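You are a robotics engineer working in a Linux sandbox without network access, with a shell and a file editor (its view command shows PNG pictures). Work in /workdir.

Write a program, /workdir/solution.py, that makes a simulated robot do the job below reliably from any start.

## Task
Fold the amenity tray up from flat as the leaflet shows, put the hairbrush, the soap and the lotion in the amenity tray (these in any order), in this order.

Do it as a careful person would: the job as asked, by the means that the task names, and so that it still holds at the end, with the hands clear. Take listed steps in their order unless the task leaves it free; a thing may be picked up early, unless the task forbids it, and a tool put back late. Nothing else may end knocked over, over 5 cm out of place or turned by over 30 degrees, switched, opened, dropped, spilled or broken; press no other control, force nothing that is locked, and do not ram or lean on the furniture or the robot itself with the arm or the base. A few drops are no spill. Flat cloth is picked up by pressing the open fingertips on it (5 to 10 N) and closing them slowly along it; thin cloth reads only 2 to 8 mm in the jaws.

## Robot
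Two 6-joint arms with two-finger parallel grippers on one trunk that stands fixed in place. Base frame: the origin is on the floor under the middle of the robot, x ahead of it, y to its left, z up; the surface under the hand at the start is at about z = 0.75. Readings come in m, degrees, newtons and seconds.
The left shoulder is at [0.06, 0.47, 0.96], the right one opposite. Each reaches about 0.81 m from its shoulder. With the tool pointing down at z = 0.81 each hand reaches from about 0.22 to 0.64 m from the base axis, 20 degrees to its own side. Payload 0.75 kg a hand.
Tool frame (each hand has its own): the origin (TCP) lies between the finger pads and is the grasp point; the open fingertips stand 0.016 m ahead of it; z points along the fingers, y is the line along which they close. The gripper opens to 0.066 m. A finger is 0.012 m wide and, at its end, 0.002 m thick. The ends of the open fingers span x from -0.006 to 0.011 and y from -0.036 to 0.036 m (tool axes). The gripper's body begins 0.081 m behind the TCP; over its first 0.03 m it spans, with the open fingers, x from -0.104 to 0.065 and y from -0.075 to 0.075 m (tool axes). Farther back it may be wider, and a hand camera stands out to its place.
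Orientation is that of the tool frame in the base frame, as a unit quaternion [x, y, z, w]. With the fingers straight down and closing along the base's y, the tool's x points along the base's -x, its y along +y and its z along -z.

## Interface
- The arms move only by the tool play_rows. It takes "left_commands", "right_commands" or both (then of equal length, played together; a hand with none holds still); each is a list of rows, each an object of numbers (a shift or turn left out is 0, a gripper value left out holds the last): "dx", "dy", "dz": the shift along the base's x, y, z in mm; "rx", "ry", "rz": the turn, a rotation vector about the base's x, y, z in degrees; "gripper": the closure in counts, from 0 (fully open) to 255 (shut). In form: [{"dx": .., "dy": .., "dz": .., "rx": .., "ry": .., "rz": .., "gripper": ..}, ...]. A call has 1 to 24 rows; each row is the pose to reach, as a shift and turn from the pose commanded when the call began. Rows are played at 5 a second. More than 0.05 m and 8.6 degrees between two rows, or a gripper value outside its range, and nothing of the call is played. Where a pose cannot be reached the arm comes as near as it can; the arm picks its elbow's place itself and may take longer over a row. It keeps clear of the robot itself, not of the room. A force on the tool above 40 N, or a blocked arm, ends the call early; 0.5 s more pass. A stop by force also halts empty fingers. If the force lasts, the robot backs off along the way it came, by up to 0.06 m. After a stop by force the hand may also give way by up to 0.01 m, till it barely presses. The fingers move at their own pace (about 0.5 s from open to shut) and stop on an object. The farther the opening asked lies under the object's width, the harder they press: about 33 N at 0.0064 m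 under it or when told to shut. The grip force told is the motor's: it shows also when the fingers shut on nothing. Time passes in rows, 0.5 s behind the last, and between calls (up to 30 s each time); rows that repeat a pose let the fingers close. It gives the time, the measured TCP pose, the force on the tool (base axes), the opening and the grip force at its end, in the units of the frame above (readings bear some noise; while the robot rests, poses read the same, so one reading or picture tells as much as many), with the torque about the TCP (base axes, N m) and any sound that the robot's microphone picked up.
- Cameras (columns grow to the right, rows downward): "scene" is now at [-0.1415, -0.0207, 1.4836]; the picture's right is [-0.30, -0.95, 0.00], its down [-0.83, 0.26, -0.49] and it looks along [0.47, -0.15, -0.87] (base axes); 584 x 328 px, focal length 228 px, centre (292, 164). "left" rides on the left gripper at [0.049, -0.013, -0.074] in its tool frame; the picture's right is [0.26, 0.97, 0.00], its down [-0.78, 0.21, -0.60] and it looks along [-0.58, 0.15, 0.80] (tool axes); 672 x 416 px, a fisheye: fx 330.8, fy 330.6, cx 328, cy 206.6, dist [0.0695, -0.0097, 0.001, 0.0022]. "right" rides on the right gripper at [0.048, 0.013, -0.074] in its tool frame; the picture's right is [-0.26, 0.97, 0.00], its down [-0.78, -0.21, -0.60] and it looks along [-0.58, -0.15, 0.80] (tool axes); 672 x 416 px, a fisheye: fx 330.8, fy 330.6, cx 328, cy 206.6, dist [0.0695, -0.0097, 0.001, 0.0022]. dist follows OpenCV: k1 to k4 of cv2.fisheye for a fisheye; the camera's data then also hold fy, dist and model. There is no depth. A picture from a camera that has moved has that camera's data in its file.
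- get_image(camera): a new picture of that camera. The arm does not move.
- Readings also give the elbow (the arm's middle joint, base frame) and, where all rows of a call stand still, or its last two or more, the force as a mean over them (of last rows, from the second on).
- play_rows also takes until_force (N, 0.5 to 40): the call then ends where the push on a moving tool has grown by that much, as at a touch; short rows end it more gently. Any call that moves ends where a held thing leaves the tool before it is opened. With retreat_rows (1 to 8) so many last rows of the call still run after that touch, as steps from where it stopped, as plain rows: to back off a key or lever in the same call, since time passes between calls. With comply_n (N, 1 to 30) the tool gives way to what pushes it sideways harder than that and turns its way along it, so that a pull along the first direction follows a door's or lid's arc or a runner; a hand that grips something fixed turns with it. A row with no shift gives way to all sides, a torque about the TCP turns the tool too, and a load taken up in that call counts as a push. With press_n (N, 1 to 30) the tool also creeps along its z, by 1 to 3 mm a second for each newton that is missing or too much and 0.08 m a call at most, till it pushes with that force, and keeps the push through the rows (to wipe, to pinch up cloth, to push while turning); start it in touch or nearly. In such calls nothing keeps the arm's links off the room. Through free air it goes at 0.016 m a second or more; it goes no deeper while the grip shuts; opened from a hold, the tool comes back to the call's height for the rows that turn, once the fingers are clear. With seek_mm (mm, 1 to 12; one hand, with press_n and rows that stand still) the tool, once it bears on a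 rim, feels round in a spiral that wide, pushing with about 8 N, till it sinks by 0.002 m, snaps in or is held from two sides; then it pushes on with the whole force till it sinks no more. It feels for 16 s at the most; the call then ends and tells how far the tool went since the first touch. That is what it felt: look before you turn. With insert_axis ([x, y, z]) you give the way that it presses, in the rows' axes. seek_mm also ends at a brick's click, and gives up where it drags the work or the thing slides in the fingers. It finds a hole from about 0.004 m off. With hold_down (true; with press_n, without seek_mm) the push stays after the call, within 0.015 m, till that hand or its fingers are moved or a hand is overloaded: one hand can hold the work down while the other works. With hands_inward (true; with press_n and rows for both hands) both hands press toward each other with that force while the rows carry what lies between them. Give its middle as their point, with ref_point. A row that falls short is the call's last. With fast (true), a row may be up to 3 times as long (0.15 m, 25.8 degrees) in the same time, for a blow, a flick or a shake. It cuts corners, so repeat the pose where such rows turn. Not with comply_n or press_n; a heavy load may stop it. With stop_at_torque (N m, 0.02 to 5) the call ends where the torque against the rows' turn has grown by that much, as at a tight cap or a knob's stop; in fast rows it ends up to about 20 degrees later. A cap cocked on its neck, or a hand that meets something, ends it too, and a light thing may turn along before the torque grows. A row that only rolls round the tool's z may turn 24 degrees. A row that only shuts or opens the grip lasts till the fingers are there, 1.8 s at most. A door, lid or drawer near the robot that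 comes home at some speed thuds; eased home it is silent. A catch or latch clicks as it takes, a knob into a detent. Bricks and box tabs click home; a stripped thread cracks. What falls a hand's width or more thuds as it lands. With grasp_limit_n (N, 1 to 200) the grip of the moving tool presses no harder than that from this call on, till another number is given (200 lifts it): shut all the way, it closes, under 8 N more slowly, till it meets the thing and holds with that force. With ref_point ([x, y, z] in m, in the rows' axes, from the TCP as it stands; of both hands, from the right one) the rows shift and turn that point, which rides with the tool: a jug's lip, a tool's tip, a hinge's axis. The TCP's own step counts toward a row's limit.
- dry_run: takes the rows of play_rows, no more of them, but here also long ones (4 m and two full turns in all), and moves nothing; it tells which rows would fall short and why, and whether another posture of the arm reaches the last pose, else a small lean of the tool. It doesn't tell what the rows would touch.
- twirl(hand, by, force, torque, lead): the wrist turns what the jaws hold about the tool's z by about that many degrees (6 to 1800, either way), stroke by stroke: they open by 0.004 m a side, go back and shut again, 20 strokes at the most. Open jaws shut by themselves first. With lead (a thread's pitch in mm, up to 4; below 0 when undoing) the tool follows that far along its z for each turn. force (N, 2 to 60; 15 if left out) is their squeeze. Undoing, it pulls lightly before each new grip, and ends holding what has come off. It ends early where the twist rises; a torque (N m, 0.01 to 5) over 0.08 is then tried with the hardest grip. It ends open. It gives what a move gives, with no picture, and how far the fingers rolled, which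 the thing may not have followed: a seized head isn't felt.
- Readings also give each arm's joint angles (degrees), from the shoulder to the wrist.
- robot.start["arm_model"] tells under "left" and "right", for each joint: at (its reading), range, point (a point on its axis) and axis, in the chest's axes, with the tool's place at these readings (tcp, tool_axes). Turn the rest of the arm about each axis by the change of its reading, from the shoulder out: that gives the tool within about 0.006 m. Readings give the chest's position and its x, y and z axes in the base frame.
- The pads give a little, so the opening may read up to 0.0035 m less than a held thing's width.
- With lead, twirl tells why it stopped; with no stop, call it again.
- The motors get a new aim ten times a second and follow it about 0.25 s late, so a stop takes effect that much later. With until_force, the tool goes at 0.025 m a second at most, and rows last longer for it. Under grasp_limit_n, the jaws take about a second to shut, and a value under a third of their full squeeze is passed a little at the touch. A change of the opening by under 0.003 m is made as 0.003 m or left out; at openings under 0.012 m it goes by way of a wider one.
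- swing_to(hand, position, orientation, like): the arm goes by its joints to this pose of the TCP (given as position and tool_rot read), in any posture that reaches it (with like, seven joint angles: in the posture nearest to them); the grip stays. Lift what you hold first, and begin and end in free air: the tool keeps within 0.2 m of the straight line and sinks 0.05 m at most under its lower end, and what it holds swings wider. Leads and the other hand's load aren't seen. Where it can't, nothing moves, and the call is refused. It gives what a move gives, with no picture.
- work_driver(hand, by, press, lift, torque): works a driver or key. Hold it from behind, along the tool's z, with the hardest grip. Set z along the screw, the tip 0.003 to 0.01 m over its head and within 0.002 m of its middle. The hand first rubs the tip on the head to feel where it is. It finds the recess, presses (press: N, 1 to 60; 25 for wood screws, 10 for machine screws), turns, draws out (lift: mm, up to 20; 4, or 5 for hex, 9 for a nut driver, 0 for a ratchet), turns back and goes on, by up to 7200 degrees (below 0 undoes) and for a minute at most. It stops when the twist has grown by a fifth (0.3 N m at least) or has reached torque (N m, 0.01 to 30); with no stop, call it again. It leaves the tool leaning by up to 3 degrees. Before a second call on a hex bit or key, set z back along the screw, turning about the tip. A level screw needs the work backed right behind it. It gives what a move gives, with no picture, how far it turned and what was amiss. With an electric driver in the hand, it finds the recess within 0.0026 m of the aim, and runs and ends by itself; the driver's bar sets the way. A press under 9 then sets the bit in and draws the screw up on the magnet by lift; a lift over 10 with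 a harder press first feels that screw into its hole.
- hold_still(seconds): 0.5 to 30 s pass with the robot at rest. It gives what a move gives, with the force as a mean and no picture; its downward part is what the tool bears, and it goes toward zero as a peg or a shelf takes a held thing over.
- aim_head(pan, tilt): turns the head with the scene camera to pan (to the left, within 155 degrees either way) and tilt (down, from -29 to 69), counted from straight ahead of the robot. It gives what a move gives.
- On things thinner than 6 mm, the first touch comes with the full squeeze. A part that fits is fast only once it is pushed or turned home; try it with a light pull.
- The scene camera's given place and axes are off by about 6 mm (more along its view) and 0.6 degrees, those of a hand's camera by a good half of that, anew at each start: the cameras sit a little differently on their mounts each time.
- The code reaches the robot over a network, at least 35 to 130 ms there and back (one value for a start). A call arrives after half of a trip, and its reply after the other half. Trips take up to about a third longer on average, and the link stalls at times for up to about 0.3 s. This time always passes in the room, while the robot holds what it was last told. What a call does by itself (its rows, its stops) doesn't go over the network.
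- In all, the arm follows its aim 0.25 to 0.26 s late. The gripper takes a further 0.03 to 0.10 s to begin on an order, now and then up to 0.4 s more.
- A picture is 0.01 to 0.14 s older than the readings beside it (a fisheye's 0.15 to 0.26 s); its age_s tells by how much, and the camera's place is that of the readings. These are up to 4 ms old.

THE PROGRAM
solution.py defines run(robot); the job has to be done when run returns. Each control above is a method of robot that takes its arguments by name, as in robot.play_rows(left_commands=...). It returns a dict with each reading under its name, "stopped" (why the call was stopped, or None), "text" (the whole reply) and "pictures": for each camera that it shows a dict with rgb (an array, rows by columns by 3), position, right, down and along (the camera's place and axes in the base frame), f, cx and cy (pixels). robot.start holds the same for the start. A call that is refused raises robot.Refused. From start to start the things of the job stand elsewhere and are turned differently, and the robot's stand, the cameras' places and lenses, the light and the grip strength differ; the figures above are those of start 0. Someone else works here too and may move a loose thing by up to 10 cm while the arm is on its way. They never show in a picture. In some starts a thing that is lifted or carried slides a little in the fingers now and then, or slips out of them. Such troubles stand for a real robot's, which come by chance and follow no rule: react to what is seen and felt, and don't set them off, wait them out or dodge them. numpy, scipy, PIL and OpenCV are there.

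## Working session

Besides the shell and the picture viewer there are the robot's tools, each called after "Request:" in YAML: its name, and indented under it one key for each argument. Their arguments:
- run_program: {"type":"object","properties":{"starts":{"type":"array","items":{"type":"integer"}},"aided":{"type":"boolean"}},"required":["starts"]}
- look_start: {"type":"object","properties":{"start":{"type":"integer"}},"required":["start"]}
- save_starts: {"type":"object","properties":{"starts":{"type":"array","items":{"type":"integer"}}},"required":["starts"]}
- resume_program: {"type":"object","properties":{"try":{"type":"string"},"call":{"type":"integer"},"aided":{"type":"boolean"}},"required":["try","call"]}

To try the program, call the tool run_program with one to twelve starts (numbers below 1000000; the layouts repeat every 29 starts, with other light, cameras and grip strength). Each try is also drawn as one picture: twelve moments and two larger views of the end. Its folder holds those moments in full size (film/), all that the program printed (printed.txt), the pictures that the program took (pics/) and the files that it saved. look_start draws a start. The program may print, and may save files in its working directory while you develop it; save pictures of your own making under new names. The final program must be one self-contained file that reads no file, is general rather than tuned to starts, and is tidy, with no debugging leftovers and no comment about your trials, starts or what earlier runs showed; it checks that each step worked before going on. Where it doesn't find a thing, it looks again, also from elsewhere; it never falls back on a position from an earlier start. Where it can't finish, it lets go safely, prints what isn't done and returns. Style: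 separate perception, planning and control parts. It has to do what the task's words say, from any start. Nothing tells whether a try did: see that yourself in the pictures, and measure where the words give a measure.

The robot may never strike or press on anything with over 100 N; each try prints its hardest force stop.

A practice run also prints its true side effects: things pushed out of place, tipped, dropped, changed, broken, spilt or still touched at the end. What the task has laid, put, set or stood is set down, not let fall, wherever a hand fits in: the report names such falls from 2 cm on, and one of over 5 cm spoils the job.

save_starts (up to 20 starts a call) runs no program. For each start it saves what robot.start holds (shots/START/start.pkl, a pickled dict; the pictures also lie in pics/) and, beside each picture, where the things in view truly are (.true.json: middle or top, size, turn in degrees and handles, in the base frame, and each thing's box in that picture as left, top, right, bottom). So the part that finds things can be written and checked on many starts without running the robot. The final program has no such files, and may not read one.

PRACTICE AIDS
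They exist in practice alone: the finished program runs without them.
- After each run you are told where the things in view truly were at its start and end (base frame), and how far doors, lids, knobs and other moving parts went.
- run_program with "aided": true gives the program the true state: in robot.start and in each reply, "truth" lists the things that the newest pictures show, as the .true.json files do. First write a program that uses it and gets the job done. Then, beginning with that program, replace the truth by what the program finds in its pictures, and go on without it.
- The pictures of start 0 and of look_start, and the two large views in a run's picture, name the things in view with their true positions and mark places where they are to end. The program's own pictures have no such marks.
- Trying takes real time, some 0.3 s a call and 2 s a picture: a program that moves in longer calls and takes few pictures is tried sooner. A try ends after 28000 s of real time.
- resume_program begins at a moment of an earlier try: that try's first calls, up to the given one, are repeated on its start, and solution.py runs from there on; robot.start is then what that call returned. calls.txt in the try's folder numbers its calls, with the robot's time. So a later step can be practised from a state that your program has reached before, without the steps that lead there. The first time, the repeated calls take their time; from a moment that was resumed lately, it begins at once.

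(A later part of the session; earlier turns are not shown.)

```bash
cd /workdir; ls dev dev/old tmp | head -120; cat dev/p1_geometry.py dev/p2_tray.py
```

```text
dev:
aid.py
build.py
dry.py
old
p1_geometry.py
p2_tray.py
p3_perception.py
p4_planning.py
p5_control.py
prim.py

dev/old:
aid.py
base0.py
cal0.py
p1_geometry.py
p2_tray.py
p3_perception.py
p5_control.py
x1.py
x10.py
x11.py
x12.py
x13.py
x14.py
x15.py
x16.py
x17.py
x18.py
x19.py
x2.py
x20.py
x21.py
x22.py
x23.py
x24.py
x25.py
x26.py
x27.py
x28.py
x29.py
x3.py
x30.py
x31.py
x32.py
x33.py
x34.py
x4.py
x5.py
x6.py
x7.py
x8.py
x9.py

tmp:
P.npy
P2.npy
a.py
b.py
c.py
cal.pkl
col.py
cp100.pkl
cp108.pkl
cp115.pkl
cp116.pkl
cp117.pkl
cp128.pkl
cp140.pkl
cp159.pkl
cp163.pkl
cp174.pkl
cp178.pkl
cp179.pkl
cp185.pkl
cp188.pkl
cp190.pkl
cp191.pkl
cp197.pkl
cp199.pkl
cp203.pkl
cp208.pkl
cp210.pkl
cp215.pkl
cp217.pkl
cp218.pkl
cp219.pkl
cp220.pkl
cp222.pkl
cp225.pkl
cp226.pkl
cp229.pkl
cp230.pkl
cp231.pkl
cp232.pkl
cp235.pkl
cp239.pkl
cp243.pkl
cp244.pkl
cp250.pkl
cp253.pkl
cp256.pkl
cp259.pkl
cp266.pkl
cp271.pkl
cp276.pkl
cp279.pkl
cp284.pkl
cp286.pkl
cp291.pkl
cp293.pkl
cp294.pkl
cp298.pkl
cp300.pkl
cp301.pkl
cp303.pkl
cp307.pkl
cp308.pkl
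cp310.pkl
"""Folds the roll-end amenity tray and packs the hairbrush, the soap and the lotion into it.

Lengths are in millimetres and angles in degrees, except at the robot's interface.
"""
import itertools
import re
from dataclasses import dataclass, field, replace

import cv2
import numpy as np
from scipy import ndimage
from scipy.optimize import least_squares
from scipy.spatial import ConvexHull, cKDTree
from scipy.spatial.transform import Rotation

# ======================================================================================
# Geometry
# ======================================================================================

X, Y, Z = np.eye(3)
SIDES = (1, -1)
TABLE = 750.0


def vec(*values):
    return np.array(values, float)


def unit(v):
    v = np.asarray(v, float)
    return v / (np.linalg.norm(v, axis=-1, keepdims=True) + 1e-12)


def sind(angle):
    return np.sin(np.radians(angle))


def cosd(angle):
    return np.cos(np.radians(angle))


def bearing(x, y):
    return np.degrees(np.arctan2(y, x))


def wrap(angle, period=360.0):
    return (angle + period / 2) % period - period / 2


def ramp(value, low, high):
    return np.clip((value - low) / (high - low), 0, 1)


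def turn(rotation_vector):
    """The matrix of a rotation vector."""
    return cv2.Rodrigues(np.radians(np.asarray(rotation_vector, float)))[0]


def turn_of(matrix):
    """The rotation vector of a matrix."""
    return Rotation.from_matrix(matrix).as_rotvec(degrees=True)


def axes_from(z, x):
    """Axes with the given z, and with x as near to the given one as it can be."""
    z = unit(z)
    x = unit(x - z * np.dot(x, z))
    return np.column_stack([x, np.cross(z, x), z])


class Pose:
    """A rigid placement: axes R and origin p."""

    def __init__(self, R=None, p=(0, 0, 0)):
        self.R = np.eye(3) if R is None else R
        self.p = np.array(p, float)

    @staticmethod
    def level(x, y, z, yaw):
        return Pose(turn(Z * yaw), (x, y, z))

    @staticmethod
    def about(point, rotation_vector):
        R = turn(rotation_vector)
        return Pose(R, point - R @ point)

    def __matmul__(self, other):
        return Pose(self.R @ other.R, self.R @ other.p + self.p)

    def __call__(self, points):
        return np.asarray(points, float) @ self.R.T + self.p

    def inverse(self):
        return Pose(self.R.T, -self.R.T @ self.p)

    def shifted(self, by):
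        return Pose(self.R, self.p + by)

    def nudged(self, step):
        """Shifted by step[:3] and turned about its own origin by step[3:6]."""
        return Pose(turn(step[3:6]) @ self.R, self.p + step[:3])

    def step_to(self, other):
        return np.r_[other.p - self.p, turn_of(other.R @ self.R.T)]

    @property
    def yaw(self):
        return bearing(self.R[0, 0], self.R[1, 0])


def box_corners(xs, ys, zs):
    return np.array(list(itertools.product(xs, ys, zs)), float)


def points_along(polygon, spacing):
    """Points along the sides of a closed polygon."""
    return np.vstack([np.linspace(a, b, int(np.linalg.norm(b - a) / spacing) + 1, endpoint=False)
                      for a, b in zip(polygon, np.roll(polygon, -1, axis=0))])


def box_skin(low, high, spacing):
    """Points on the faces of a box."""
    grid = box_corners(*(np.linspace(a, b, int((b - a) / spacing) + 2) for a, b in zip(low, high)))
    return grid[np.any((grid == low) | (grid == high), axis=1)]


# ======================================================================================
# Models of the robot
# ======================================================================================

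JOINTS = [0, 1, 3, 4, 5, 6]
TIP_AHEAD = 16.0
FULL_OPENING = 66.0
TOOL_IN_LINK = np.array([[0, 0, 1], [0, 1, 0], [-1, 0, 0]], float)


@dataclass
class Chain:
    """An arm's kinematics. Poses are those of the tool's axes at the fingertips."""
    sense: float
    shoulder: Pose
    lengths: np.ndarray
    zero: np.ndarray
    limits: np.ndarray

    @staticmethod
    def from_model(model, chest):
        points = (np.array(model["point"]) + chest) * 1000
        tcp = (np.array(model["tcp"]) + chest) * 1000
        upper, fore, hand = points[3] - points[1], points[5] - points[3], tcp - points[5]
        lean = bearing(upper[2], np.dot(upper, np.cross(model["axis"][1], Z))) - model["at"][1]
        lengths = np.linalg.norm([upper, fore, hand], axis=1) + [0, 0, TIP_AHEAD]
        return Chain(np.sign(model["axis"][0][2]), Pose(p=points[1]), lengths,
                     vec(0, lean, -90 - lean, 0, 0, 0), np.array(model["range"])[JOINTS])

    def links(self, joints):
        """The fingertips' pose, and each joint's axis and a point on it."""
        q = joints + self.zero
        s = self.sense
        waist = self.shoulder.R @ turn(Z * s * q[0])
        elbow = self.shoulder.p + waist @ vec(sind(q[1]), 0, cosd(q[1])) * self.lengths[0]
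        forearm = waist @ turn(Y * (q[1] + q[2])) @ turn(X * s * q[3])
        wrist = elbow + forearm[:, 0] * self.lengths[1]
        hand = forearm @ turn(Y * q[4]) @ turn(X * s * q[5])
        axes = [s * waist[:, 2], waist[:, 1], waist[:, 1], s * forearm[:, 0], forearm[:, 1], s * hand[:, 0]]
        points = [self.shoulder.p, self.shoulder.p, elbow, wrist, wrist, wrist]
        return Pose(hand @ TOOL_IN_LINK, wrist + hand[:, 0] * self.lengths[2]), np.array(axes), np.array(points)

    def pose(self, joints):
        return self.links(joints)[0]

    def solve(self, pose):
        """The joint angles for a pose, elbow up; an arm that falls short comes out straight."""
        local = self.shoulder.inverse() @ pose
        wrist = local.p - local.R[:, 2] * self.lengths[2]
        a, b = self.lengths[:2]
        span = np.clip(np.linalg.norm(wrist), 100, a + b - 1e-6)
        heading = bearing(wrist[0], wrist[1])
        rise = bearing(np.hypot(wrist[0], wrist[1]), wrist[2])
        lean = 90 - rise - np.degrees(np.arccos((a * a + span * span - b * b) / (2 * a * span)))
        pitch = np.degrees(np.arccos((b * b + span * span - a * a) / (2 * b * span))) - rise
        M = (turn(Z * heading) @ turn(Y * pitch)).T @ local.R @ TOOL_IN_LINK.T
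        bend = np.degrees(np.arccos(np.clip(M[0, 0], -1, 1)))
        s = self.sense
        return vec(s * heading, lean, pitch - lean, s * bearing(-M[2, 0], M[1, 0]), bend,
                   s * bearing(M[0, 2], M[0, 1])) - self.zero

    def spare_reach(self, pose):
        wrist = pose.p - pose.R[:, 2] * self.lengths[2]
        return self.lengths[:2].sum() - np.linalg.norm(wrist - self.shoulder.p)

    def reaches(self, pose, margin=0.0):
        joints = self.solve(pose)
        room = np.minimum(joints - self.limits[:, 0], self.limits[:, 1] - joints)
        return self.spare_reach(pose) > 2 + margin and room.min() > 2.5 + margin / 2 and joints[4] > 6 + margin / 2

    def way(self, start, goal):
        """Poses on the straight line to the goal, turned as the joints would turn the tool."""
        first, last = self.solve(start), self.solve(goal)
        count = int(max(np.abs(last - first).max() / 5.5, np.linalg.norm(goal.p - start.p) / 28)) + 1
        poses = []
        for share in np.arange(1, count + 1) / count:
            by_joints = self.pose(first + share * (last - first))
            straight = Pose(by_joints.R, start.p + share * (goal.p - start.p))
            poses.append(straight)
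            outward = unit(straight.p - straight.R[:, 2] * self.lengths[2] - self.shoulder.p)
            straight.p -= outward * max(0.0, min(15.0, self.spare_reach(by_joints)) - self.spare_reach(straight))
        return poses[:-1] + [goal]

    def loads(self, joints):
        """The joints' torques from gravity (N m), and their torques per newton at the fingertips."""
        tip, axes, points = self.links(joints)
        shoulder, elbow, wrist = points[1:4]
        masses = [(1, 0.80, (shoulder + 2 * elbow) / 3), (2, 0.32, 0.65 * elbow + 0.35 * wrist),
                  (3, 0.41, 0.15 * elbow + 0.85 * wrist), (4, 0.12, wrist + 45 * tip.R[:, 2]),
                  (5, 0.65, tip((-8, 0, -126)))]
        gravity = np.zeros(6)
        for link, mass, centre in masses:
            lever = (centre - points) / 1000
            torque = 9.81 * mass * (lever[:, 0] * axes[:, 1] - lever[:, 1] * axes[:, 0])
            gravity[:link + 1] += torque[:link + 1]
        return gravity, np.cross(axes, tip.p - points) / 1000

    def corrected(self, errors):
        """The chain with errors of its joints' zeros (6), its mounting (5) and its two long links."""
        return replace(self, zero=self.zero + errors[:6],
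                       shoulder=self.shoulder.nudged(np.r_[errors[6:11], 0]),
                       lengths=self.lengths + np.r_[errors[11:13], 0])


SAG_PER_NM = vec(0, 0.158, 0.160, 0.75, 0.5, 0)
GIVE_PER_NM = vec(0.17, 0.165, 0.165, 0.72, 0.72, 0.72)
FRICTION = vec(0.19, 0.16, 0.37, 0.16, 0.09, 0.29)
FRICTION_PER_NM = vec(0, 0.076, 0.02, 0, 0, 0)

# A finger in the fingertips' frame; its y counts from half the opening.
TIP_MIDDLE = 3.2
FINGER_EDGES = [((8.1, 2.05, 0), (16.4, 19.55, -40.5), 0.08, 0.9),
                ((8.1, 0.05, 0), (-1.7, 0.05, 0), 0.25, 0.75),
                ((-1.7, 0.05, 0), (-21.6, 5.6, -55.5), 0.05, 0.95)]
FINGER_SECTIONS = [(0, -1.7, 8.1, 0, 2), (-40, -16, 16.4, 4, 19.5), (-52, -21, 19.5, 4, 22),
                   (-62, -24, 30, 2, 22), (-74, -27, 31, 2, 22), (-96, -22, 22, 2, 22)]
# The rail, the motor, the hand camera, a bracket and the wrist.
HAND_BODY = [box_corners((-22, 22), (-76, 76), (-122, -96)), box_corners((-40, 30), (-22, 22), (-150, -96)),
             box_corners((22, 65), (-26, 26), (-112, -85)), box_corners((-115, -40), (-26, 26), (-158, -112)),
             box_corners((-35, 35), (-35, 35), (-250, -150))]
PLATFORM_FRONT, PLATFORM_TOP = 200.0, 835.0


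def finger_pieces(opening):
    """The corners of the convex pieces that make up both fingers."""
    rings = [box_corners((x0, x1), (y0 + opening / 2, y1 + opening / 2), (z,))
             for z, x0, x1, y0, y1 in FINGER_SECTIONS]
    return [np.vstack(pair) * (1, side, 1) for side in SIDES for pair in zip(rings, rings[1:])]


def faces_of(pieces):
    """The planes that bound each of some convex pieces."""
    return np.array([np.resize(np.unique(ConvexHull(piece).equations.round(6), axis=0), (8, 4)) for piece in pieces])


def gap_to(faces, points):
    """About how far the nearest point is from the nearest piece; negative inside one."""
    return (faces[..., :3] @ points.T + faces[..., 3:]).max(axis=1).min(initial=500.0)


BODY_FACES = faces_of(HAND_BODY)
FINGER_FACES = faces_of(finger_pieces(0)[:len(FINGER_SECTIONS) - 1])
BODY_SKIN = np.vstack([box_skin(piece[0], piece[-1], 22) for piece in HAND_BODY])


def hand_gap(pose, opening, points, fingers=True):
    """The clearance between a hand and some points."""
    local = pose.inverse()(points)
    local = local[np.all(np.abs(local - (-25, 0, -120)) < (130, 116, 170), axis=1)]
    gap = gap_to(BODY_FACES, local)
    local[:, 1] = np.abs(local[:, 1]) - opening / 2
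    return min(gap, gap_to(FINGER_FACES, local)) if fingers else gap


def hand_skin(pose, opening):
    return pose(np.vstack([BODY_SKIN, *finger_pieces(opening)]))

# ======================================================================================
# Models of the tray and the toiletries
# ======================================================================================
# The tray's frame lies on the table under the middle of its floor, with x along its length.

CARD = 3.0
WALL_HINGE, WALL_EDGE = 59.0, 107.2
EAR_HINGE, EAR_EDGE = 95.0, 150.3
OUTER_HINGE, TOP_HINGE, INNER_HINGE, INNER_EDGE = 98.3, 146.3, 153.2, 199.8
WALL_WIDTH, FLAP_WIDTH = WALL_EDGE - WALL_HINGE, INNER_EDGE - TOP_HINGE
RIM_HEIGHT = 52.0


@dataclass
class Panel:
    parent: object
    hinge: np.ndarray
    outward: np.ndarray
    outline: np.ndarray


def blank_panels():
    """The panels of the flat blank, each after the one that it hangs on."""
    def mirrored(half):
        return np.array(half + [(x, -y) for x, y in half[::-1]])

    def hinge(x, y):
        return vec(x, y, CARD / 2)

    wall = np.array([(-EAR_HINGE, WALL_HINGE), (-EAR_HINGE, WALL_EDGE),
                     (EAR_HINGE, WALL_EDGE), (EAR_HINGE, WALL_HINGE)])
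    ear = np.array([(EAR_HINGE, 63), (EAR_HINGE, 105.2), (125.1, 103.3),
                    (EAR_EDGE, 89.3), (EAR_EDGE, 67), (144, 63)])
    outer = mirrored([(OUTER_HINGE, 60.3), (142, 60.3), (TOP_HINGE, 56.7)])
    top = mirrored([(TOP_HINGE, 56.7), (INNER_HINGE, 56.3)])
    inner = mirrored([(INNER_HINGE, 56.3), (INNER_EDGE, 53.4)])
    panels = {"floor": Panel(None, None, None, mirrored([(-OUTER_HINGE, WALL_HINGE), (OUTER_HINGE, WALL_HINGE)]))}
    for side in SIDES:
        panels["wall", side] = Panel("floor", hinge(0, side * WALL_HINGE), side * Y, wall * (1, side))
        for end in SIDES:
            panels["ear", end, side] = Panel(("wall", side), hinge(end * EAR_HINGE, 0), end * X, ear * (end, side))
    for end in SIDES:
        panels["outer", end] = Panel("floor", hinge(end * OUTER_HINGE, 0), end * X, outer * (end, 1))
        panels["top", end] = Panel(("outer", end), hinge(end * TOP_HINGE, 0), end * X, top * (end, 1))
        panels["inner", end] = Panel(("top", end), hinge(end * INNER_HINGE, 0), end * X, inner * (end, 1))
    return panels


PANELS = blank_panels()
CREASES = list(PANELS)[1:]


def rim_samples():
    """Points along the flat blank's cut edges, the edges' outward normals and the faces' normals."""
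    samples = []
    for panel in PANELS.values():
        middle = panel.outline.mean(axis=0)
        for a, b in zip(panel.outline, np.roll(panel.outline, -1, axis=0)):
            length, along = np.linalg.norm(b - a), unit(b - a)
            normal = vec(-along[1], along[0])
            normal *= np.sign(normal @ (a - middle))
            for x, y in a + np.arange(4, length - 3.5, 3.0)[:, None] * along:
                if not (abs(x) > INNER_EDGE - 1 and 17 < abs(y) < 46):
                    samples += [(x, y, 0, *normal, 0, -1), (x, y, CARD, *normal, 0, 1)]
    table = np.array(samples)
    return table[:, :3], table[:, 3:6], table[:, 6:] * Z


RIM_PLACE, RIM_OUTWARD, RIM_FACE = rim_samples()
PRISMS = {name: np.array([(x, y, z) for z in (0, CARD) for x, y in panel.outline]) for name, panel in PANELS.items()}
BORDERS = {name: points_along(np.array([(x, y, CARD / 2) for x, y in panel.outline]), 5)
           for name, panel in PANELS.items()}


@dataclass
class Tray:
    """Where the tray lies and how far each crease is folded."""
    pose: Pose
    folds: dict = field(default_factory=lambda: dict.fromkeys(CREASES, 0.0))
    name = "amenity tray"
    colours = ("teal",)
    radius = 210.0

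    def panel_poses(self):
        poses = {"floor": self.pose}
        for name in CREASES:
            panel = PANELS[name]
            axis = vec(panel.outward[1], -panel.outward[0], 0)
            poses[name] = poses[panel.parent] @ Pose.about(panel.hinge, axis * self.folds[name])
        return poses

    def solids(self):
        return [pose(PRISMS[name]) for name, pose in self.panel_poses().items()]

    def skin(self, without=()):
        """Points along the panels' borders."""
        return np.vstack([pose(BORDERS[name]) for name, pose in self.panel_poses().items() if name not in without])

    def at(self, pose):
        return Tray(pose, self.folds)

    def with_folds(self, changes):
        return Tray(self.pose, {**self.folds, **changes})

    def varied(self, step, folds):
        return Tray(self.pose.nudged(step), {name: angle + folds.get(name, 0) for name, angle in self.folds.items()})

    def reversed(self):
        """The same tray with its frame turned half round."""
        return Tray(self.pose @ Pose.level(0, 0, 0, 180),
                    {(kind, *(-sign for sign in signs)): angle for (kind, *signs), angle in self.folds.items()})


def end_folds(end, outer, top, inner):
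    return {("outer", end): outer, ("top", end): top, ("inner", end): inner}


@dataclass
class Item:
    """One of the toiletries. Its frame lies at its middle, with x along its length and z up as it stands."""
    name: str
    colours: tuple
    size: np.ndarray
    round: bool
    pieces: list
    pose: Pose = field(default_factory=Pose)

    @staticmethod
    def carton(name, colour, *size):
        return Item(name, (colour,), vec(*size), False, [box_corners(*np.outer(size, (-0.5, 0.5)))])

    @staticmethod
    def bottle(name, colours, *profile):
        circle = np.column_stack([cosd(np.arange(0, 360, 20)), sind(np.arange(0, 360, 20))])
        size = vec(profile[0][0], profile[0][0], profile[-1][1])
        rings = [np.column_stack([circle * width / 2, np.full(len(circle), z - size[2] / 2)]) for width, z in profile]
        return Item(name, colours, size, True, [np.vstack(pair) for pair in zip(rings, rings[1:])])

    @property
    def radius(self):
        return np.linalg.norm(self.size) / 2

    @property
    def height(self):
        return np.ptp(np.vstack(self.solids())[:, 2])

    def solids(self):
        return [self.pose(piece) for piece in self.pieces]

    def skin(self):
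        if self.round:
            return np.vstack([np.linspace(*np.split(solid, 2), 8).reshape(-1, 3) for solid in self.solids()])
        return self.pose(box_skin(-self.size / 2, self.size / 2, 7))

    def at(self, pose):
        return replace(self, pose=pose)

    def varied(self, step, folds):
        return self.at(self.pose.nudged(step))


ITEMS = [Item.carton("hairbrush", "white", 130, 28, 20), Item.carton("soap", "pink", 60, 45, 22),
         Item.bottle("lotion", ("amber", "dark"), (32, 0), (32, 52), (22, 61), (22, 75))]
```

```bash
cd /workdir; cat dev/p3_perception.py
```

```text
# ======================================================================================
# Perception
# ======================================================================================

def reported_camera(picture):
    axes = np.column_stack([picture["right"], picture["down"], picture["along"]])
    return Pose(Rotation.from_matrix(axes).as_matrix(), np.array(picture["position"]) * 1000)


def sample(image, pixels, outside=np.nan):
    return ndimage.map_coordinates(image, [pixels[..., 1], pixels[..., 0]], order=1, cval=outside, output=float)


class View:
    """A picture with its lens, its camera's pose and the parts of it that the robot hides."""

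    def __init__(self, picture, camera):
        self.rgb = np.asarray(picture["rgb"])
        self.camera = camera
        self.focal = vec(picture["f"], picture.get("fy", picture["f"]))
        self.centre = vec(picture["cx"], picture["cy"])
        self.fisheye = np.array(picture["dist"]) if picture.get("model") == "fisheye" else None
        self.hidden = np.zeros(self.rgb.shape[:2], np.uint8)
        self.smooth = cv2.GaussianBlur(self.rgb.astype(np.float32), (0, 0), 0.7)
        red, green, blue = np.moveaxis(self.smooth + 6, 2, 0)
        self.teal = np.log((green + blue) / (2 * red))

    def table_colour(self):
        pixels = self.project(box_corners(np.arange(220, 700, 12), np.arange(-450, 560, 12), [TABLE]))
        colours = np.column_stack([sample(self.smooth[..., k], pixels, 0.0) for k in range(3)])
        colours = colours[colours[:, 1] > 0]
        if len(colours) < 50:
            colours = self.smooth[::8, ::8].reshape(-1, 3)
        warmth = np.log((colours[:, 0] + 6) / (colours[:, 2] + 6))
        warm = colours[warmth >= min(0.11, np.percentile(warmth, 90) - 0.08)]
        return np.median(warm[warm[:, 1] >= np.percentile(warm[:, 1], 30)], axis=0)

    def radius_of(self, angle):
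        if self.fisheye is None:
            return np.tan(np.minimum(angle, 1.45))
        return angle * np.polyval([*self.fisheye[::-1], 1], np.minimum(angle, 1.6) ** 2)

    def project(self, points, camera=None):
        camera = camera or self.camera
        local = (points - camera.p) @ camera.R
        off_axis = np.hypot(local[..., 0], local[..., 1]) + 1e-9
        scale = self.radius_of(np.arctan2(off_axis, local[..., 2])) / off_axis
        return local[..., :2] * scale[..., None] * self.focal + self.centre

    def paint(self, mask, solids, camera=None):
        """Draws convex solids, each given by its corners, into a mask."""
        for corners in solids:
            halfway = (corners[:, None] + corners[None]).reshape(-1, 3) / 2
            pixels = np.clip(self.project(halfway, camera), -3000, 3000)
            cv2.fillConvexPoly(mask, cv2.convexHull(np.round(pixels * 8).astype(np.int32)), 1, shift=3)
        return mask

    def hide(self, solids, margin):
        mask = self.paint(np.zeros_like(self.hidden), solids)
        self.hidden |= cv2.dilate(mask, np.ones((2 * margin + 1,) * 2, np.uint8))


def image_normals(view, camera, points, along, outward):
    """Pixels of edge points and the edges' normals there, which point to the outward side."""
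    pixels = view.project(points, camera)
    normals = unit(view.project(points + 0.1 * along, camera) - pixels)[:, ::-1] * (1, -1)
    side = np.sum((view.project(points + 0.1 * outward, camera) - pixels) * normals, axis=1)
    return pixels, normals * np.where(side < 0, -1, 1)[:, None]


def find_steps(channel, pixels, normals, reach, plausible):
    """Looks along each normal for a rise in a channel; gives where it is, and whether there is one.

    plausible(inner, outer) tells which pairs of pixels have the right colours for the edge's two sides.
    """
    span = 12
    offsets = np.arange(-reach - 3, reach + 3.1, 0.5)
    lines = pixels[:, None] + normals[:, None] * offsets[:, None]
    values = sample(channel, lines)
    rise = np.nan_to_num(values[:, 8:-4] - values[:, 4:-8]) * plausible(lines[:, :-span], lines[:, span:])
    rise *= 1 - 0.5 * np.abs(offsets[6:-6]) / reach
    best = rise.argmax(axis=1)
    profile = np.take_along_axis(values, best[:, None] + np.arange(span + 1), axis=1)
    low, high = profile[:, :2].mean(axis=1), profile[:, -2:].mean(axis=1)
    share = (profile - low[:, None]) / np.maximum(high - low, 1)[:, None]
    offset = offsets[best + span] - 0.5 * (share.sum(axis=1) - 0.5)
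    found = (rise.max(axis=1) > 3) & np.isfinite(offset)
    return pixels + normals * np.nan_to_num(offset)[:, None], found


@dataclass
class Edges:
    """Model points matched with edges in a picture."""
    which: np.ndarray
    pixels: np.ndarray
    normals: np.ndarray
    expected: int

    def misfit(self, pixels):
        return np.sum((pixels - self.pixels) * self.normals, axis=1)


def match_outline(view, blank, reach, camera):
    """Matches the flat blank's silhouette with the borders of the teal card in a picture."""
    place, outward, face = blank.pose(RIM_PLACE), RIM_OUTWARD @ blank.pose.R.T, RIM_FACE
    to_camera = camera.p - place
    contour = np.sum(outward * to_camera, axis=1) * np.sum(face * to_camera, axis=1) < 0
    pixels, normals = image_normals(view, camera, place, np.cross(face, outward), outward + face)
    covered = view.paint(view.hidden.copy(), blank.solids(), camera)
    for distance in (3, 5, 8):
        contour &= sample(covered, pixels + distance * normals, 1) < 0.5
    which = np.flatnonzero(contour & (sample(view.hidden, pixels - 3 * normals, 1) < 0.5))
    red = view.smooth[..., 0]

    def plausible(inner, outer):
        card, beyond = sample(view.teal, inner), sample(view.teal, outer)
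        return ((card > 0.3) & (card - beyond > 0.35) & (beyond < 0.3)
                & (sample(red, outer) > 1.8 * sample(red, inner)) & (sample(view.hidden, outer, 1) < 0.5))

    matched, found = find_steps(red, pixels[which], normals[which], reach, plausible)
    return Edges(which[found], matched[found], normals[which][found], len(which))


def robust_fit(misfit, start, spread, scale):
    """Minimises a robust misfit with a prior round zero; gives the result and the data's information."""
    x = np.array(start, float)
    for _ in range(3):
        residual = misfit(x)
        J = np.column_stack([(misfit(x + step) - residual) / 0.01 for step in 0.01 * np.eye(len(x))])
        step = np.zeros_like(x)
        for _ in range(8):
            weight = 1 / (scale ** 2 + (residual + J @ step) ** 2)
            information = J.T @ (J * weight[:, None])
            step = -np.linalg.solve(information + np.diag(spread ** -2.0), J.T @ (residual * weight) + x / spread ** 2)
        x += step
    return x, information


def locate_camera(view, blank):
    """The camera's pose that fits a flat blank's outline, and its covariance; None if too little fits."""
    spread = vec(20, 20, 20, 4, 4, 4)
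    x = np.zeros(6)
    for reach in (36, 24, 14, 8, 4, 3):
        edges = match_outline(view, blank, reach, view.camera.nudged(x))
        if len(edges.which) < 40:
            return None
        points = blank.pose(RIM_PLACE[edges.which])

        def misfit(step):
            return edges.misfit(view.project(points, view.camera.nudged(step)))

        x, information = robust_fit(misfit, x, spread, max(0.6, reach / 6))
    if np.sum(np.abs(misfit(x)) < 0.8) < max(40, 0.55 * edges.expected):
        return None
    return view.camera.nudged(x), np.linalg.inv(information + np.diag(spread ** -2.0))


def finger_samples(opening):
    """Points on the fingers' outlines as their own camera sees them, with directions along and outward."""
    rows = []
    for side, ((a, b, first, last), outward) in itertools.product(SIDES, zip(FINGER_EDGES, (X + Y, Z - Y, -X - Y))):
        a, b = np.array(a), np.array(b)
        for share in np.linspace(first, last, 10):
            rows.append(np.array([a + share * (b - a) + Y * opening / 2, unit(b - a), outward]) * (1, side, 1))
    return np.moveaxis(np.array(rows), 1, 0)


def locate_mount(views, mount, opening):
    """The camera's pose on the gripper, from the outlines of the open fingers, and its covariance."""
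    points, along, outward = finger_samples(opening)
    image = np.mean([view.smooth[..., 1] for view in views], axis=0)
    spread = vec(5, 5, 5, 0.5, 0.5, 0.5)
    x = np.zeros(6)

    def plausible(inner, outer):
        return sample(image, outer) > 1.15 * sample(image, inner)

    for reach in (26, 16, 8, 4, 3):
        pixels, normals = image_normals(views[0], mount.nudged(x), points, along, outward)
        matched, found = find_steps(image, pixels, normals, reach, plausible)
        edges = Edges(np.flatnonzero(found), matched[found], normals[found], len(points))
        x, information = robust_fit(lambda step: edges.misfit(views[0].project(points[found], mount.nudged(step))),
                                    x, spread, max(0.6, reach / 5))
    return mount.nudged(x), np.linalg.inv(information + np.diag(spread ** -2.0))


def whitener(covariance):
    return np.linalg.inv(np.linalg.cholesky(covariance))


@dataclass
class Sighting:
    """A hand camera's pose as measured on the flat blank, which was taken to lie at a given pose."""
    hand: str
    joints: np.ndarray
    lie: int
    blank: Pose
    camera: Pose
    covariance: np.ndarray


CHAIN_SPREAD = vec(2, 2, 2, 3, 2, 3, 2, 2, 1, 0.2, 0.2, 0.7, 0.7)
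MOUNT_SPREAD = vec(4, 4, 5, 0.5, 0.5, 0.5)
READING_NOISE = vec(0.35, 0.35, 0.35, 0.08, 0.08, 0.08)


def calibrate(chains, mounts, finger_fits, sightings):
    """Fits the arms' errors, the cameras' mounts and the places where the blank lay to all sightings."""
    hands = sorted({s.hand for s in sightings})
    lies = {s.lie: s.blank for s in sightings}
    spread = np.r_[np.tile(np.r_[CHAIN_SPREAD, MOUNT_SPREAD], len(hands)), np.tile(vec(30, 30, 10), len(lies))]
    weights = [whitener(s.covariance + np.diag(READING_NOISE ** 2)) for s in sightings]
    finger_weights = {hand: whitener(finger_fits[hand][1] + np.diag(READING_NOISE ** 2) / 4) for hand in hands}

    def unpack(x):
        arms, slides = x[:19 * len(hands)].reshape(-1, 19), x[19 * len(hands):].reshape(-1, 3)
        return ({hand: chains[hand].corrected(e[:13]) for hand, e in zip(hands, arms)},
                {hand: mounts[hand].nudged(e[13:]) for hand, e in zip(hands, arms)},
                {lie: pose.nudged(vec(e[0], e[1], 0, 0, 0, e[2])) for (lie, pose), e in zip(lies.items(), slides)})

    def misfit(x):
        chain, mount, blank = unpack(x)
        parts = [weight @ (chain[s.hand].pose(s.joints) @ mount[s.hand]).step_to(
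            blank[s.lie] @ s.blank.inverse() @ s.camera) for s, weight in zip(sightings, weights)]
        parts += [finger_weights[hand] @ mount[hand].step_to(finger_fits[hand][0]) for hand in hands]
        return np.concatenate([*parts, x / spread])

    x = least_squares(misfit, np.zeros(len(spread)), x_scale=spread, max_nfev=5).x
    return unpack(least_squares(misfit, x, x_scale=spread, loss="soft_l1", f_scale=2.5, max_nfev=8).x)


def shades_of(rgb, table):
    """How far each pixel is of each colour that matters, judged against the table's colour."""
    relative = np.log((rgb + 6) / (table + 6)).astype(np.float32)
    light = relative[..., 1]
    red, blue = relative[..., 0] - light, relative[..., 2] - light
    dim = ramp(-light, 0.6, 0.9)
    teal = ramp(-red - 0.17 * dim, 0.25, 0.48) * ramp(-blue, -0.9, -0.7)
    grey = np.minimum(ramp(blue - red, 0.14, 0.3), ramp(-red, 0.02, 0.08)) * (1 - teal)
    return {"teal": teal,
            "white": grey * (1 - dim),
            "dark": np.maximum(grey * dim, ramp(-light, 1.5, 1.8) * (1 - teal)),
            "pink": np.minimum(ramp(blue + red, 0.18, 0.36), ramp(red, -0.04, 0.04)),
            "amber": ramp(red - blue, 0.14, 0.32) * ramp(-blue, 0.05, 0.15),
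            "bare": (np.abs(red - 0.03) < 0.14) * (blue < 0.13) * (blue > -0.5) * (light > -1.3)}


class Chart:
    """A picture redrawn on a level plane round a thing, and where it shows that thing's colours."""

    def __init__(self, view, thing, half, cell):
        self.eye, self.cell = view.camera.p, cell
        self.corner = thing.pose.p - vec(half, half, 0)
        count = 16 * int(np.ceil(half / cell / 8))
        columns, rows = np.meshgrid(np.arange(count) * cell, np.arange(count) * cell)
        points = self.corner + np.stack([columns, rows, 0 * rows], axis=-1)
        pixels = view.project(points).astype(np.float32)
        shades = shades_of(cv2.remap(view.smooth, pixels, None, cv2.INTER_LINEAR), view.table_colour())
        main, *others = (shades[colour] for colour in thing.colours)
        self.shown = np.minimum(main + sum(others) * self.patches(main, 26), 1)
        self.ground = np.maximum(shades["bare"], shades["teal"])
        veiled = self.shown > 0.5
        for colour in {"dark", "white", "pink", "amber"} - set(thing.colours):
            veiled |= self.patches(shades[colour], 0) > 0
        veiled = cv2.morphologyEx(veiled.astype(np.uint8), cv2.MORPH_CLOSE, self.disc(3.5)) * (self.shown <= 0.5)
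        self.known = (cv2.remap(1 - view.hidden, pixels, None, cv2.INTER_NEAREST) * (1 - veiled)).astype(np.float32)

    def disc(self, radius):
        return cv2.getStructuringElement(cv2.MORPH_ELLIPSE, (2 * int(round(radius / self.cell)) + 1,) * 2)

    def patches(self, shade, margin):
        """Where a colour covers more than a thin line, with a margin round it."""
        return cv2.dilate(cv2.morphologyEx((shade > 0.6).astype(np.uint8), cv2.MORPH_OPEN, self.disc(2)), self.disc(margin))

    def paint(self, solids):
        mask = np.zeros(self.shown.shape, np.uint8)
        for corners in solids:
            stretch = (self.eye[2] - self.corner[2]) / np.maximum(self.eye[2] - corners[:, 2:], 8)
            cells = (self.eye + (corners - self.eye) * stretch - self.corner)[:, :2] / self.cell
            cv2.fillConvexPoly(mask, cv2.convexHull(np.round(cells * 16).astype(np.int32)), 1, shift=4)
        return mask

    def soften(self, image, blur):
        """The known part of an image, blurred and thinned out so that its squares sum to an area."""
        factor = 2 ** int(np.clip(np.log2(blur / self.cell), 0, 4))
        small = cv2.resize(image * self.known, None, fx=1 / factor, fy=1 / factor, interpolation=cv2.INTER_AREA)
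        return cv2.GaussianBlur(small, (0, 0), blur / self.cell / factor).ravel() * self.cell * factor

    def agreement(self, thing):
        """The areas where the picture shows the thing as expected, and where it plainly does not."""
        mask = self.paint(thing.solids())
        known, shown = self.known > 0.5, self.shown > 0.5
        wrong = known & (shown != mask) & (cv2.dilate(mask, self.disc(14)) > 0)
        wrong = cv2.morphologyEx(wrong.astype(np.uint8), cv2.MORPH_OPEN, self.disc(2.5))
        return vec(np.sum(known & shown & (mask > 0)), wrong.sum()) * self.cell ** 2


def fit_silhouette(charts, thing, play, loose=None):
    """Moves a thing, and bends its loose creases, until its silhouettes fit.

    play is how far its six coordinates may be off, loose the same for creases by their names.
    """
    loose = loose or {}
    spread = np.r_[play, list(loose.values())]
    free = np.flatnonzero(spread)
    grain = np.r_[1, 1, 2, np.full(3, 80 / thing.radius), np.full(len(loose), 1.5)]
    x = np.zeros(len(spread))

    def varied(x):
        return thing.varied(x[:6], dict(zip(loose, x[6:])))

    def drawn(x, blur):
        solids = varied(x).solids()
        return np.concatenate([chart.soften(chart.paint(solids), blur) for chart in charts])

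    for blur in (7, 7, 7, 4, 4, 2.5, 2.5, 1.6, 1.6):
        residual = drawn(x, blur) - np.concatenate([chart.soften(chart.shown, blur) for chart in charts])
        steps = np.diag(grain * blur / 2)[free]
        J = np.column_stack([(drawn(x + step, blur) - drawn(x - step, blur)) / (2 * step.max()) for step in steps])
        weight, prior = 0.9 / blur, spread[free] ** -2.0
        change = np.linalg.solve(weight * J.T @ J + np.diag(prior), weight * J.T @ residual + prior * x[free])
        x[free] -= change / max(1.0, np.abs(change / grain[free]).max() / (3 * blur))
    return varied(x)


def search(chart, guesses, count=1):
    """Slides and turns each guess over a chart; gives the best places, each with a score of up to 1."""
    evidence = (2 * chart.shown - 1) * chart.known
    clutter = np.maximum(chart.shown, 0.4 * (1 - chart.ground))
    found = []
    for guess in guesses:
        for yaw in np.arange(0, 360, 6 if guess.radius > 100 else 12):
            turned = guess.at(guess.pose.nudged(vec(0, 0, 0, 0, 0, yaw)))
            mask = chart.paint(turned.solids())
            ring = cv2.dilate(mask, chart.disc(12)) - cv2.dilate(mask, chart.disc(4))
            left, top, width, height = cv2.boundingRect(mask | ring)
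            inner, outer = (m[top:top + height, left:left + width].astype(np.float32) for m in (mask, ring))
            scores = (cv2.matchTemplate(evidence.astype(np.float32), inner / inner.sum(), cv2.TM_CCORR)
                      - cv2.matchTemplate(clutter.astype(np.float32), outer / outer.sum(), cv2.TM_CCORR))
            for _ in range(count):
                _, score, _, (column, row) = cv2.minMaxLoc(scores)
                found.append((score, turned.at(turned.pose.shifted(vec(column - left, row - top, 0) * chart.cell))))
                cv2.circle(scores, (column, row), int(guess.radius / chart.cell), -9, -1)
    best = []
    for score, thing in sorted(found, key=lambda pair: -pair[0]):
        if all(np.linalg.norm(thing.pose.p - other.pose.p) > thing.radius for _, other in best):
            best.append((score, thing))
    return best[:count]


def disagreement(charts, thing):
    """The share of a thing's silhouettes that the pictures contradict; 1 where they hardly show it."""
    right, wrong = np.sum([chart.agreement(thing) for chart in charts], axis=0)
    return min(1.0, wrong / right) if right > 0.15 * thing.radius ** 2 else 1.0


def best_fit(views, guesses, play, loose=None, cell=None):
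    """Fits each guess to the pictures; gives the best one and its disagreement."""
    fits = []
    for guess in guesses:
        charts = [Chart(view, guess, guess.radius + 45, cell or 0.5 + guess.radius / 500) for view in views]
        fit = fit_silhouette(charts, guess, play, loose)
        fits.append((fit, disagreement(charts, fit)))
    return min(fits, key=lambda pair: pair[1])


def candidates(view, guesses, reach, count=1):
    """Places within some reach of the guesses where a picture may show the thing, the likeliest first."""
    first = guesses[0]
    cell = float(np.clip(reach / 120, 2, 4) if first.radius < 100 else 4)
    found = search(Chart(view, first, first.radius + reach, cell), guesses, count)
    return [search(Chart(view, thing, thing.radius + 70, 1.5 + thing.radius / 140), [thing])[0] for _, thing in found]


class Bench:
    """The table's front edge and what may stand on it, as far as one picture from the head tells."""
    CELL = 12.0

    def __init__(self, view, tray, items):
        free = shades_of(view.smooth, view.table_colour())["bare"].astype(np.uint8)
        known = np.zeros_like(free)
        for thing in (tray, *items):
            view.paint(known, thing.solids())
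        free |= cv2.dilate(known, np.ones((11, 11), np.uint8))
        free = cv2.morphologyEx(free, cv2.MORPH_CLOSE, np.ones((3, 3), np.uint8))
        self.front = self.front_edge(view, np.vstack([thing.skin() for thing in (tray, *items)])[:, 0].min())

        xs, ys, zs = np.arange(self.front + 15, 900, self.CELL), np.arange(-560, 561, self.CELL), np.arange(0, 330, self.CELL)
        grid = box_corners(xs, ys, zs + TABLE).reshape(len(xs), len(ys), len(zs), 3)
        filled = np.logical_and.accumulate(sample(free, view.project(grid), 1) < 0.5, axis=2)
        clutter = grid[filled & ~ndimage.binary_erosion(filled)]
        platform = box_corners([PLATFORM_FRONT], ys, np.arange(TABLE, PLATFORM_TOP, self.CELL))
        self.fixed = np.vstack([clutter, platform, self.board_under(items)])

    @staticmethod
    def front_edge(view, nearest):
        """Where the lit top ends on the robot's side of the nearest thing that lies on it."""
        xs = np.arange(nearest - 120, nearest + 100, 3.0)
        grid = box_corners(xs, np.arange(-350, 500, 10.0), [TABLE]).reshape(len(xs), -1, 3)
        profile = np.log(sample(view.smooth[..., 0], view.project(grid), 0.0) + 6)
        rise = np.median(profile[4:] - profile[:-4], axis=1)
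        peaks = np.flatnonzero((rise > 0.08) & (rise == ndimage.maximum_filter1d(rise, 7)))
        return xs[peaks[-1] + 2] if len(peaks) else nearest

    @staticmethod
    def board_under(items):
        """Points on the board that the toiletries lie on, which has the table's colour."""
        frame = max(items, key=lambda item: item.size[0]).pose
        local = frame.inverse()(np.vstack([item.skin() for item in items]))
        low, high = local.min(axis=0) - 22, local.max(axis=0) + 22
        points = frame(box_corners(*(np.linspace(low[k], high[k], 18) for k in range(2)), [0]))
        return points * (1, 1, 0) + Z * (TABLE + 8)

    def carries(self, pose):
        """Whether a tray's floor rests on the table at this pose."""
        return pose.p[0] > self.front + 55 and pose(PRISMS["floor"])[:, 0].min() > self.front - 12
```

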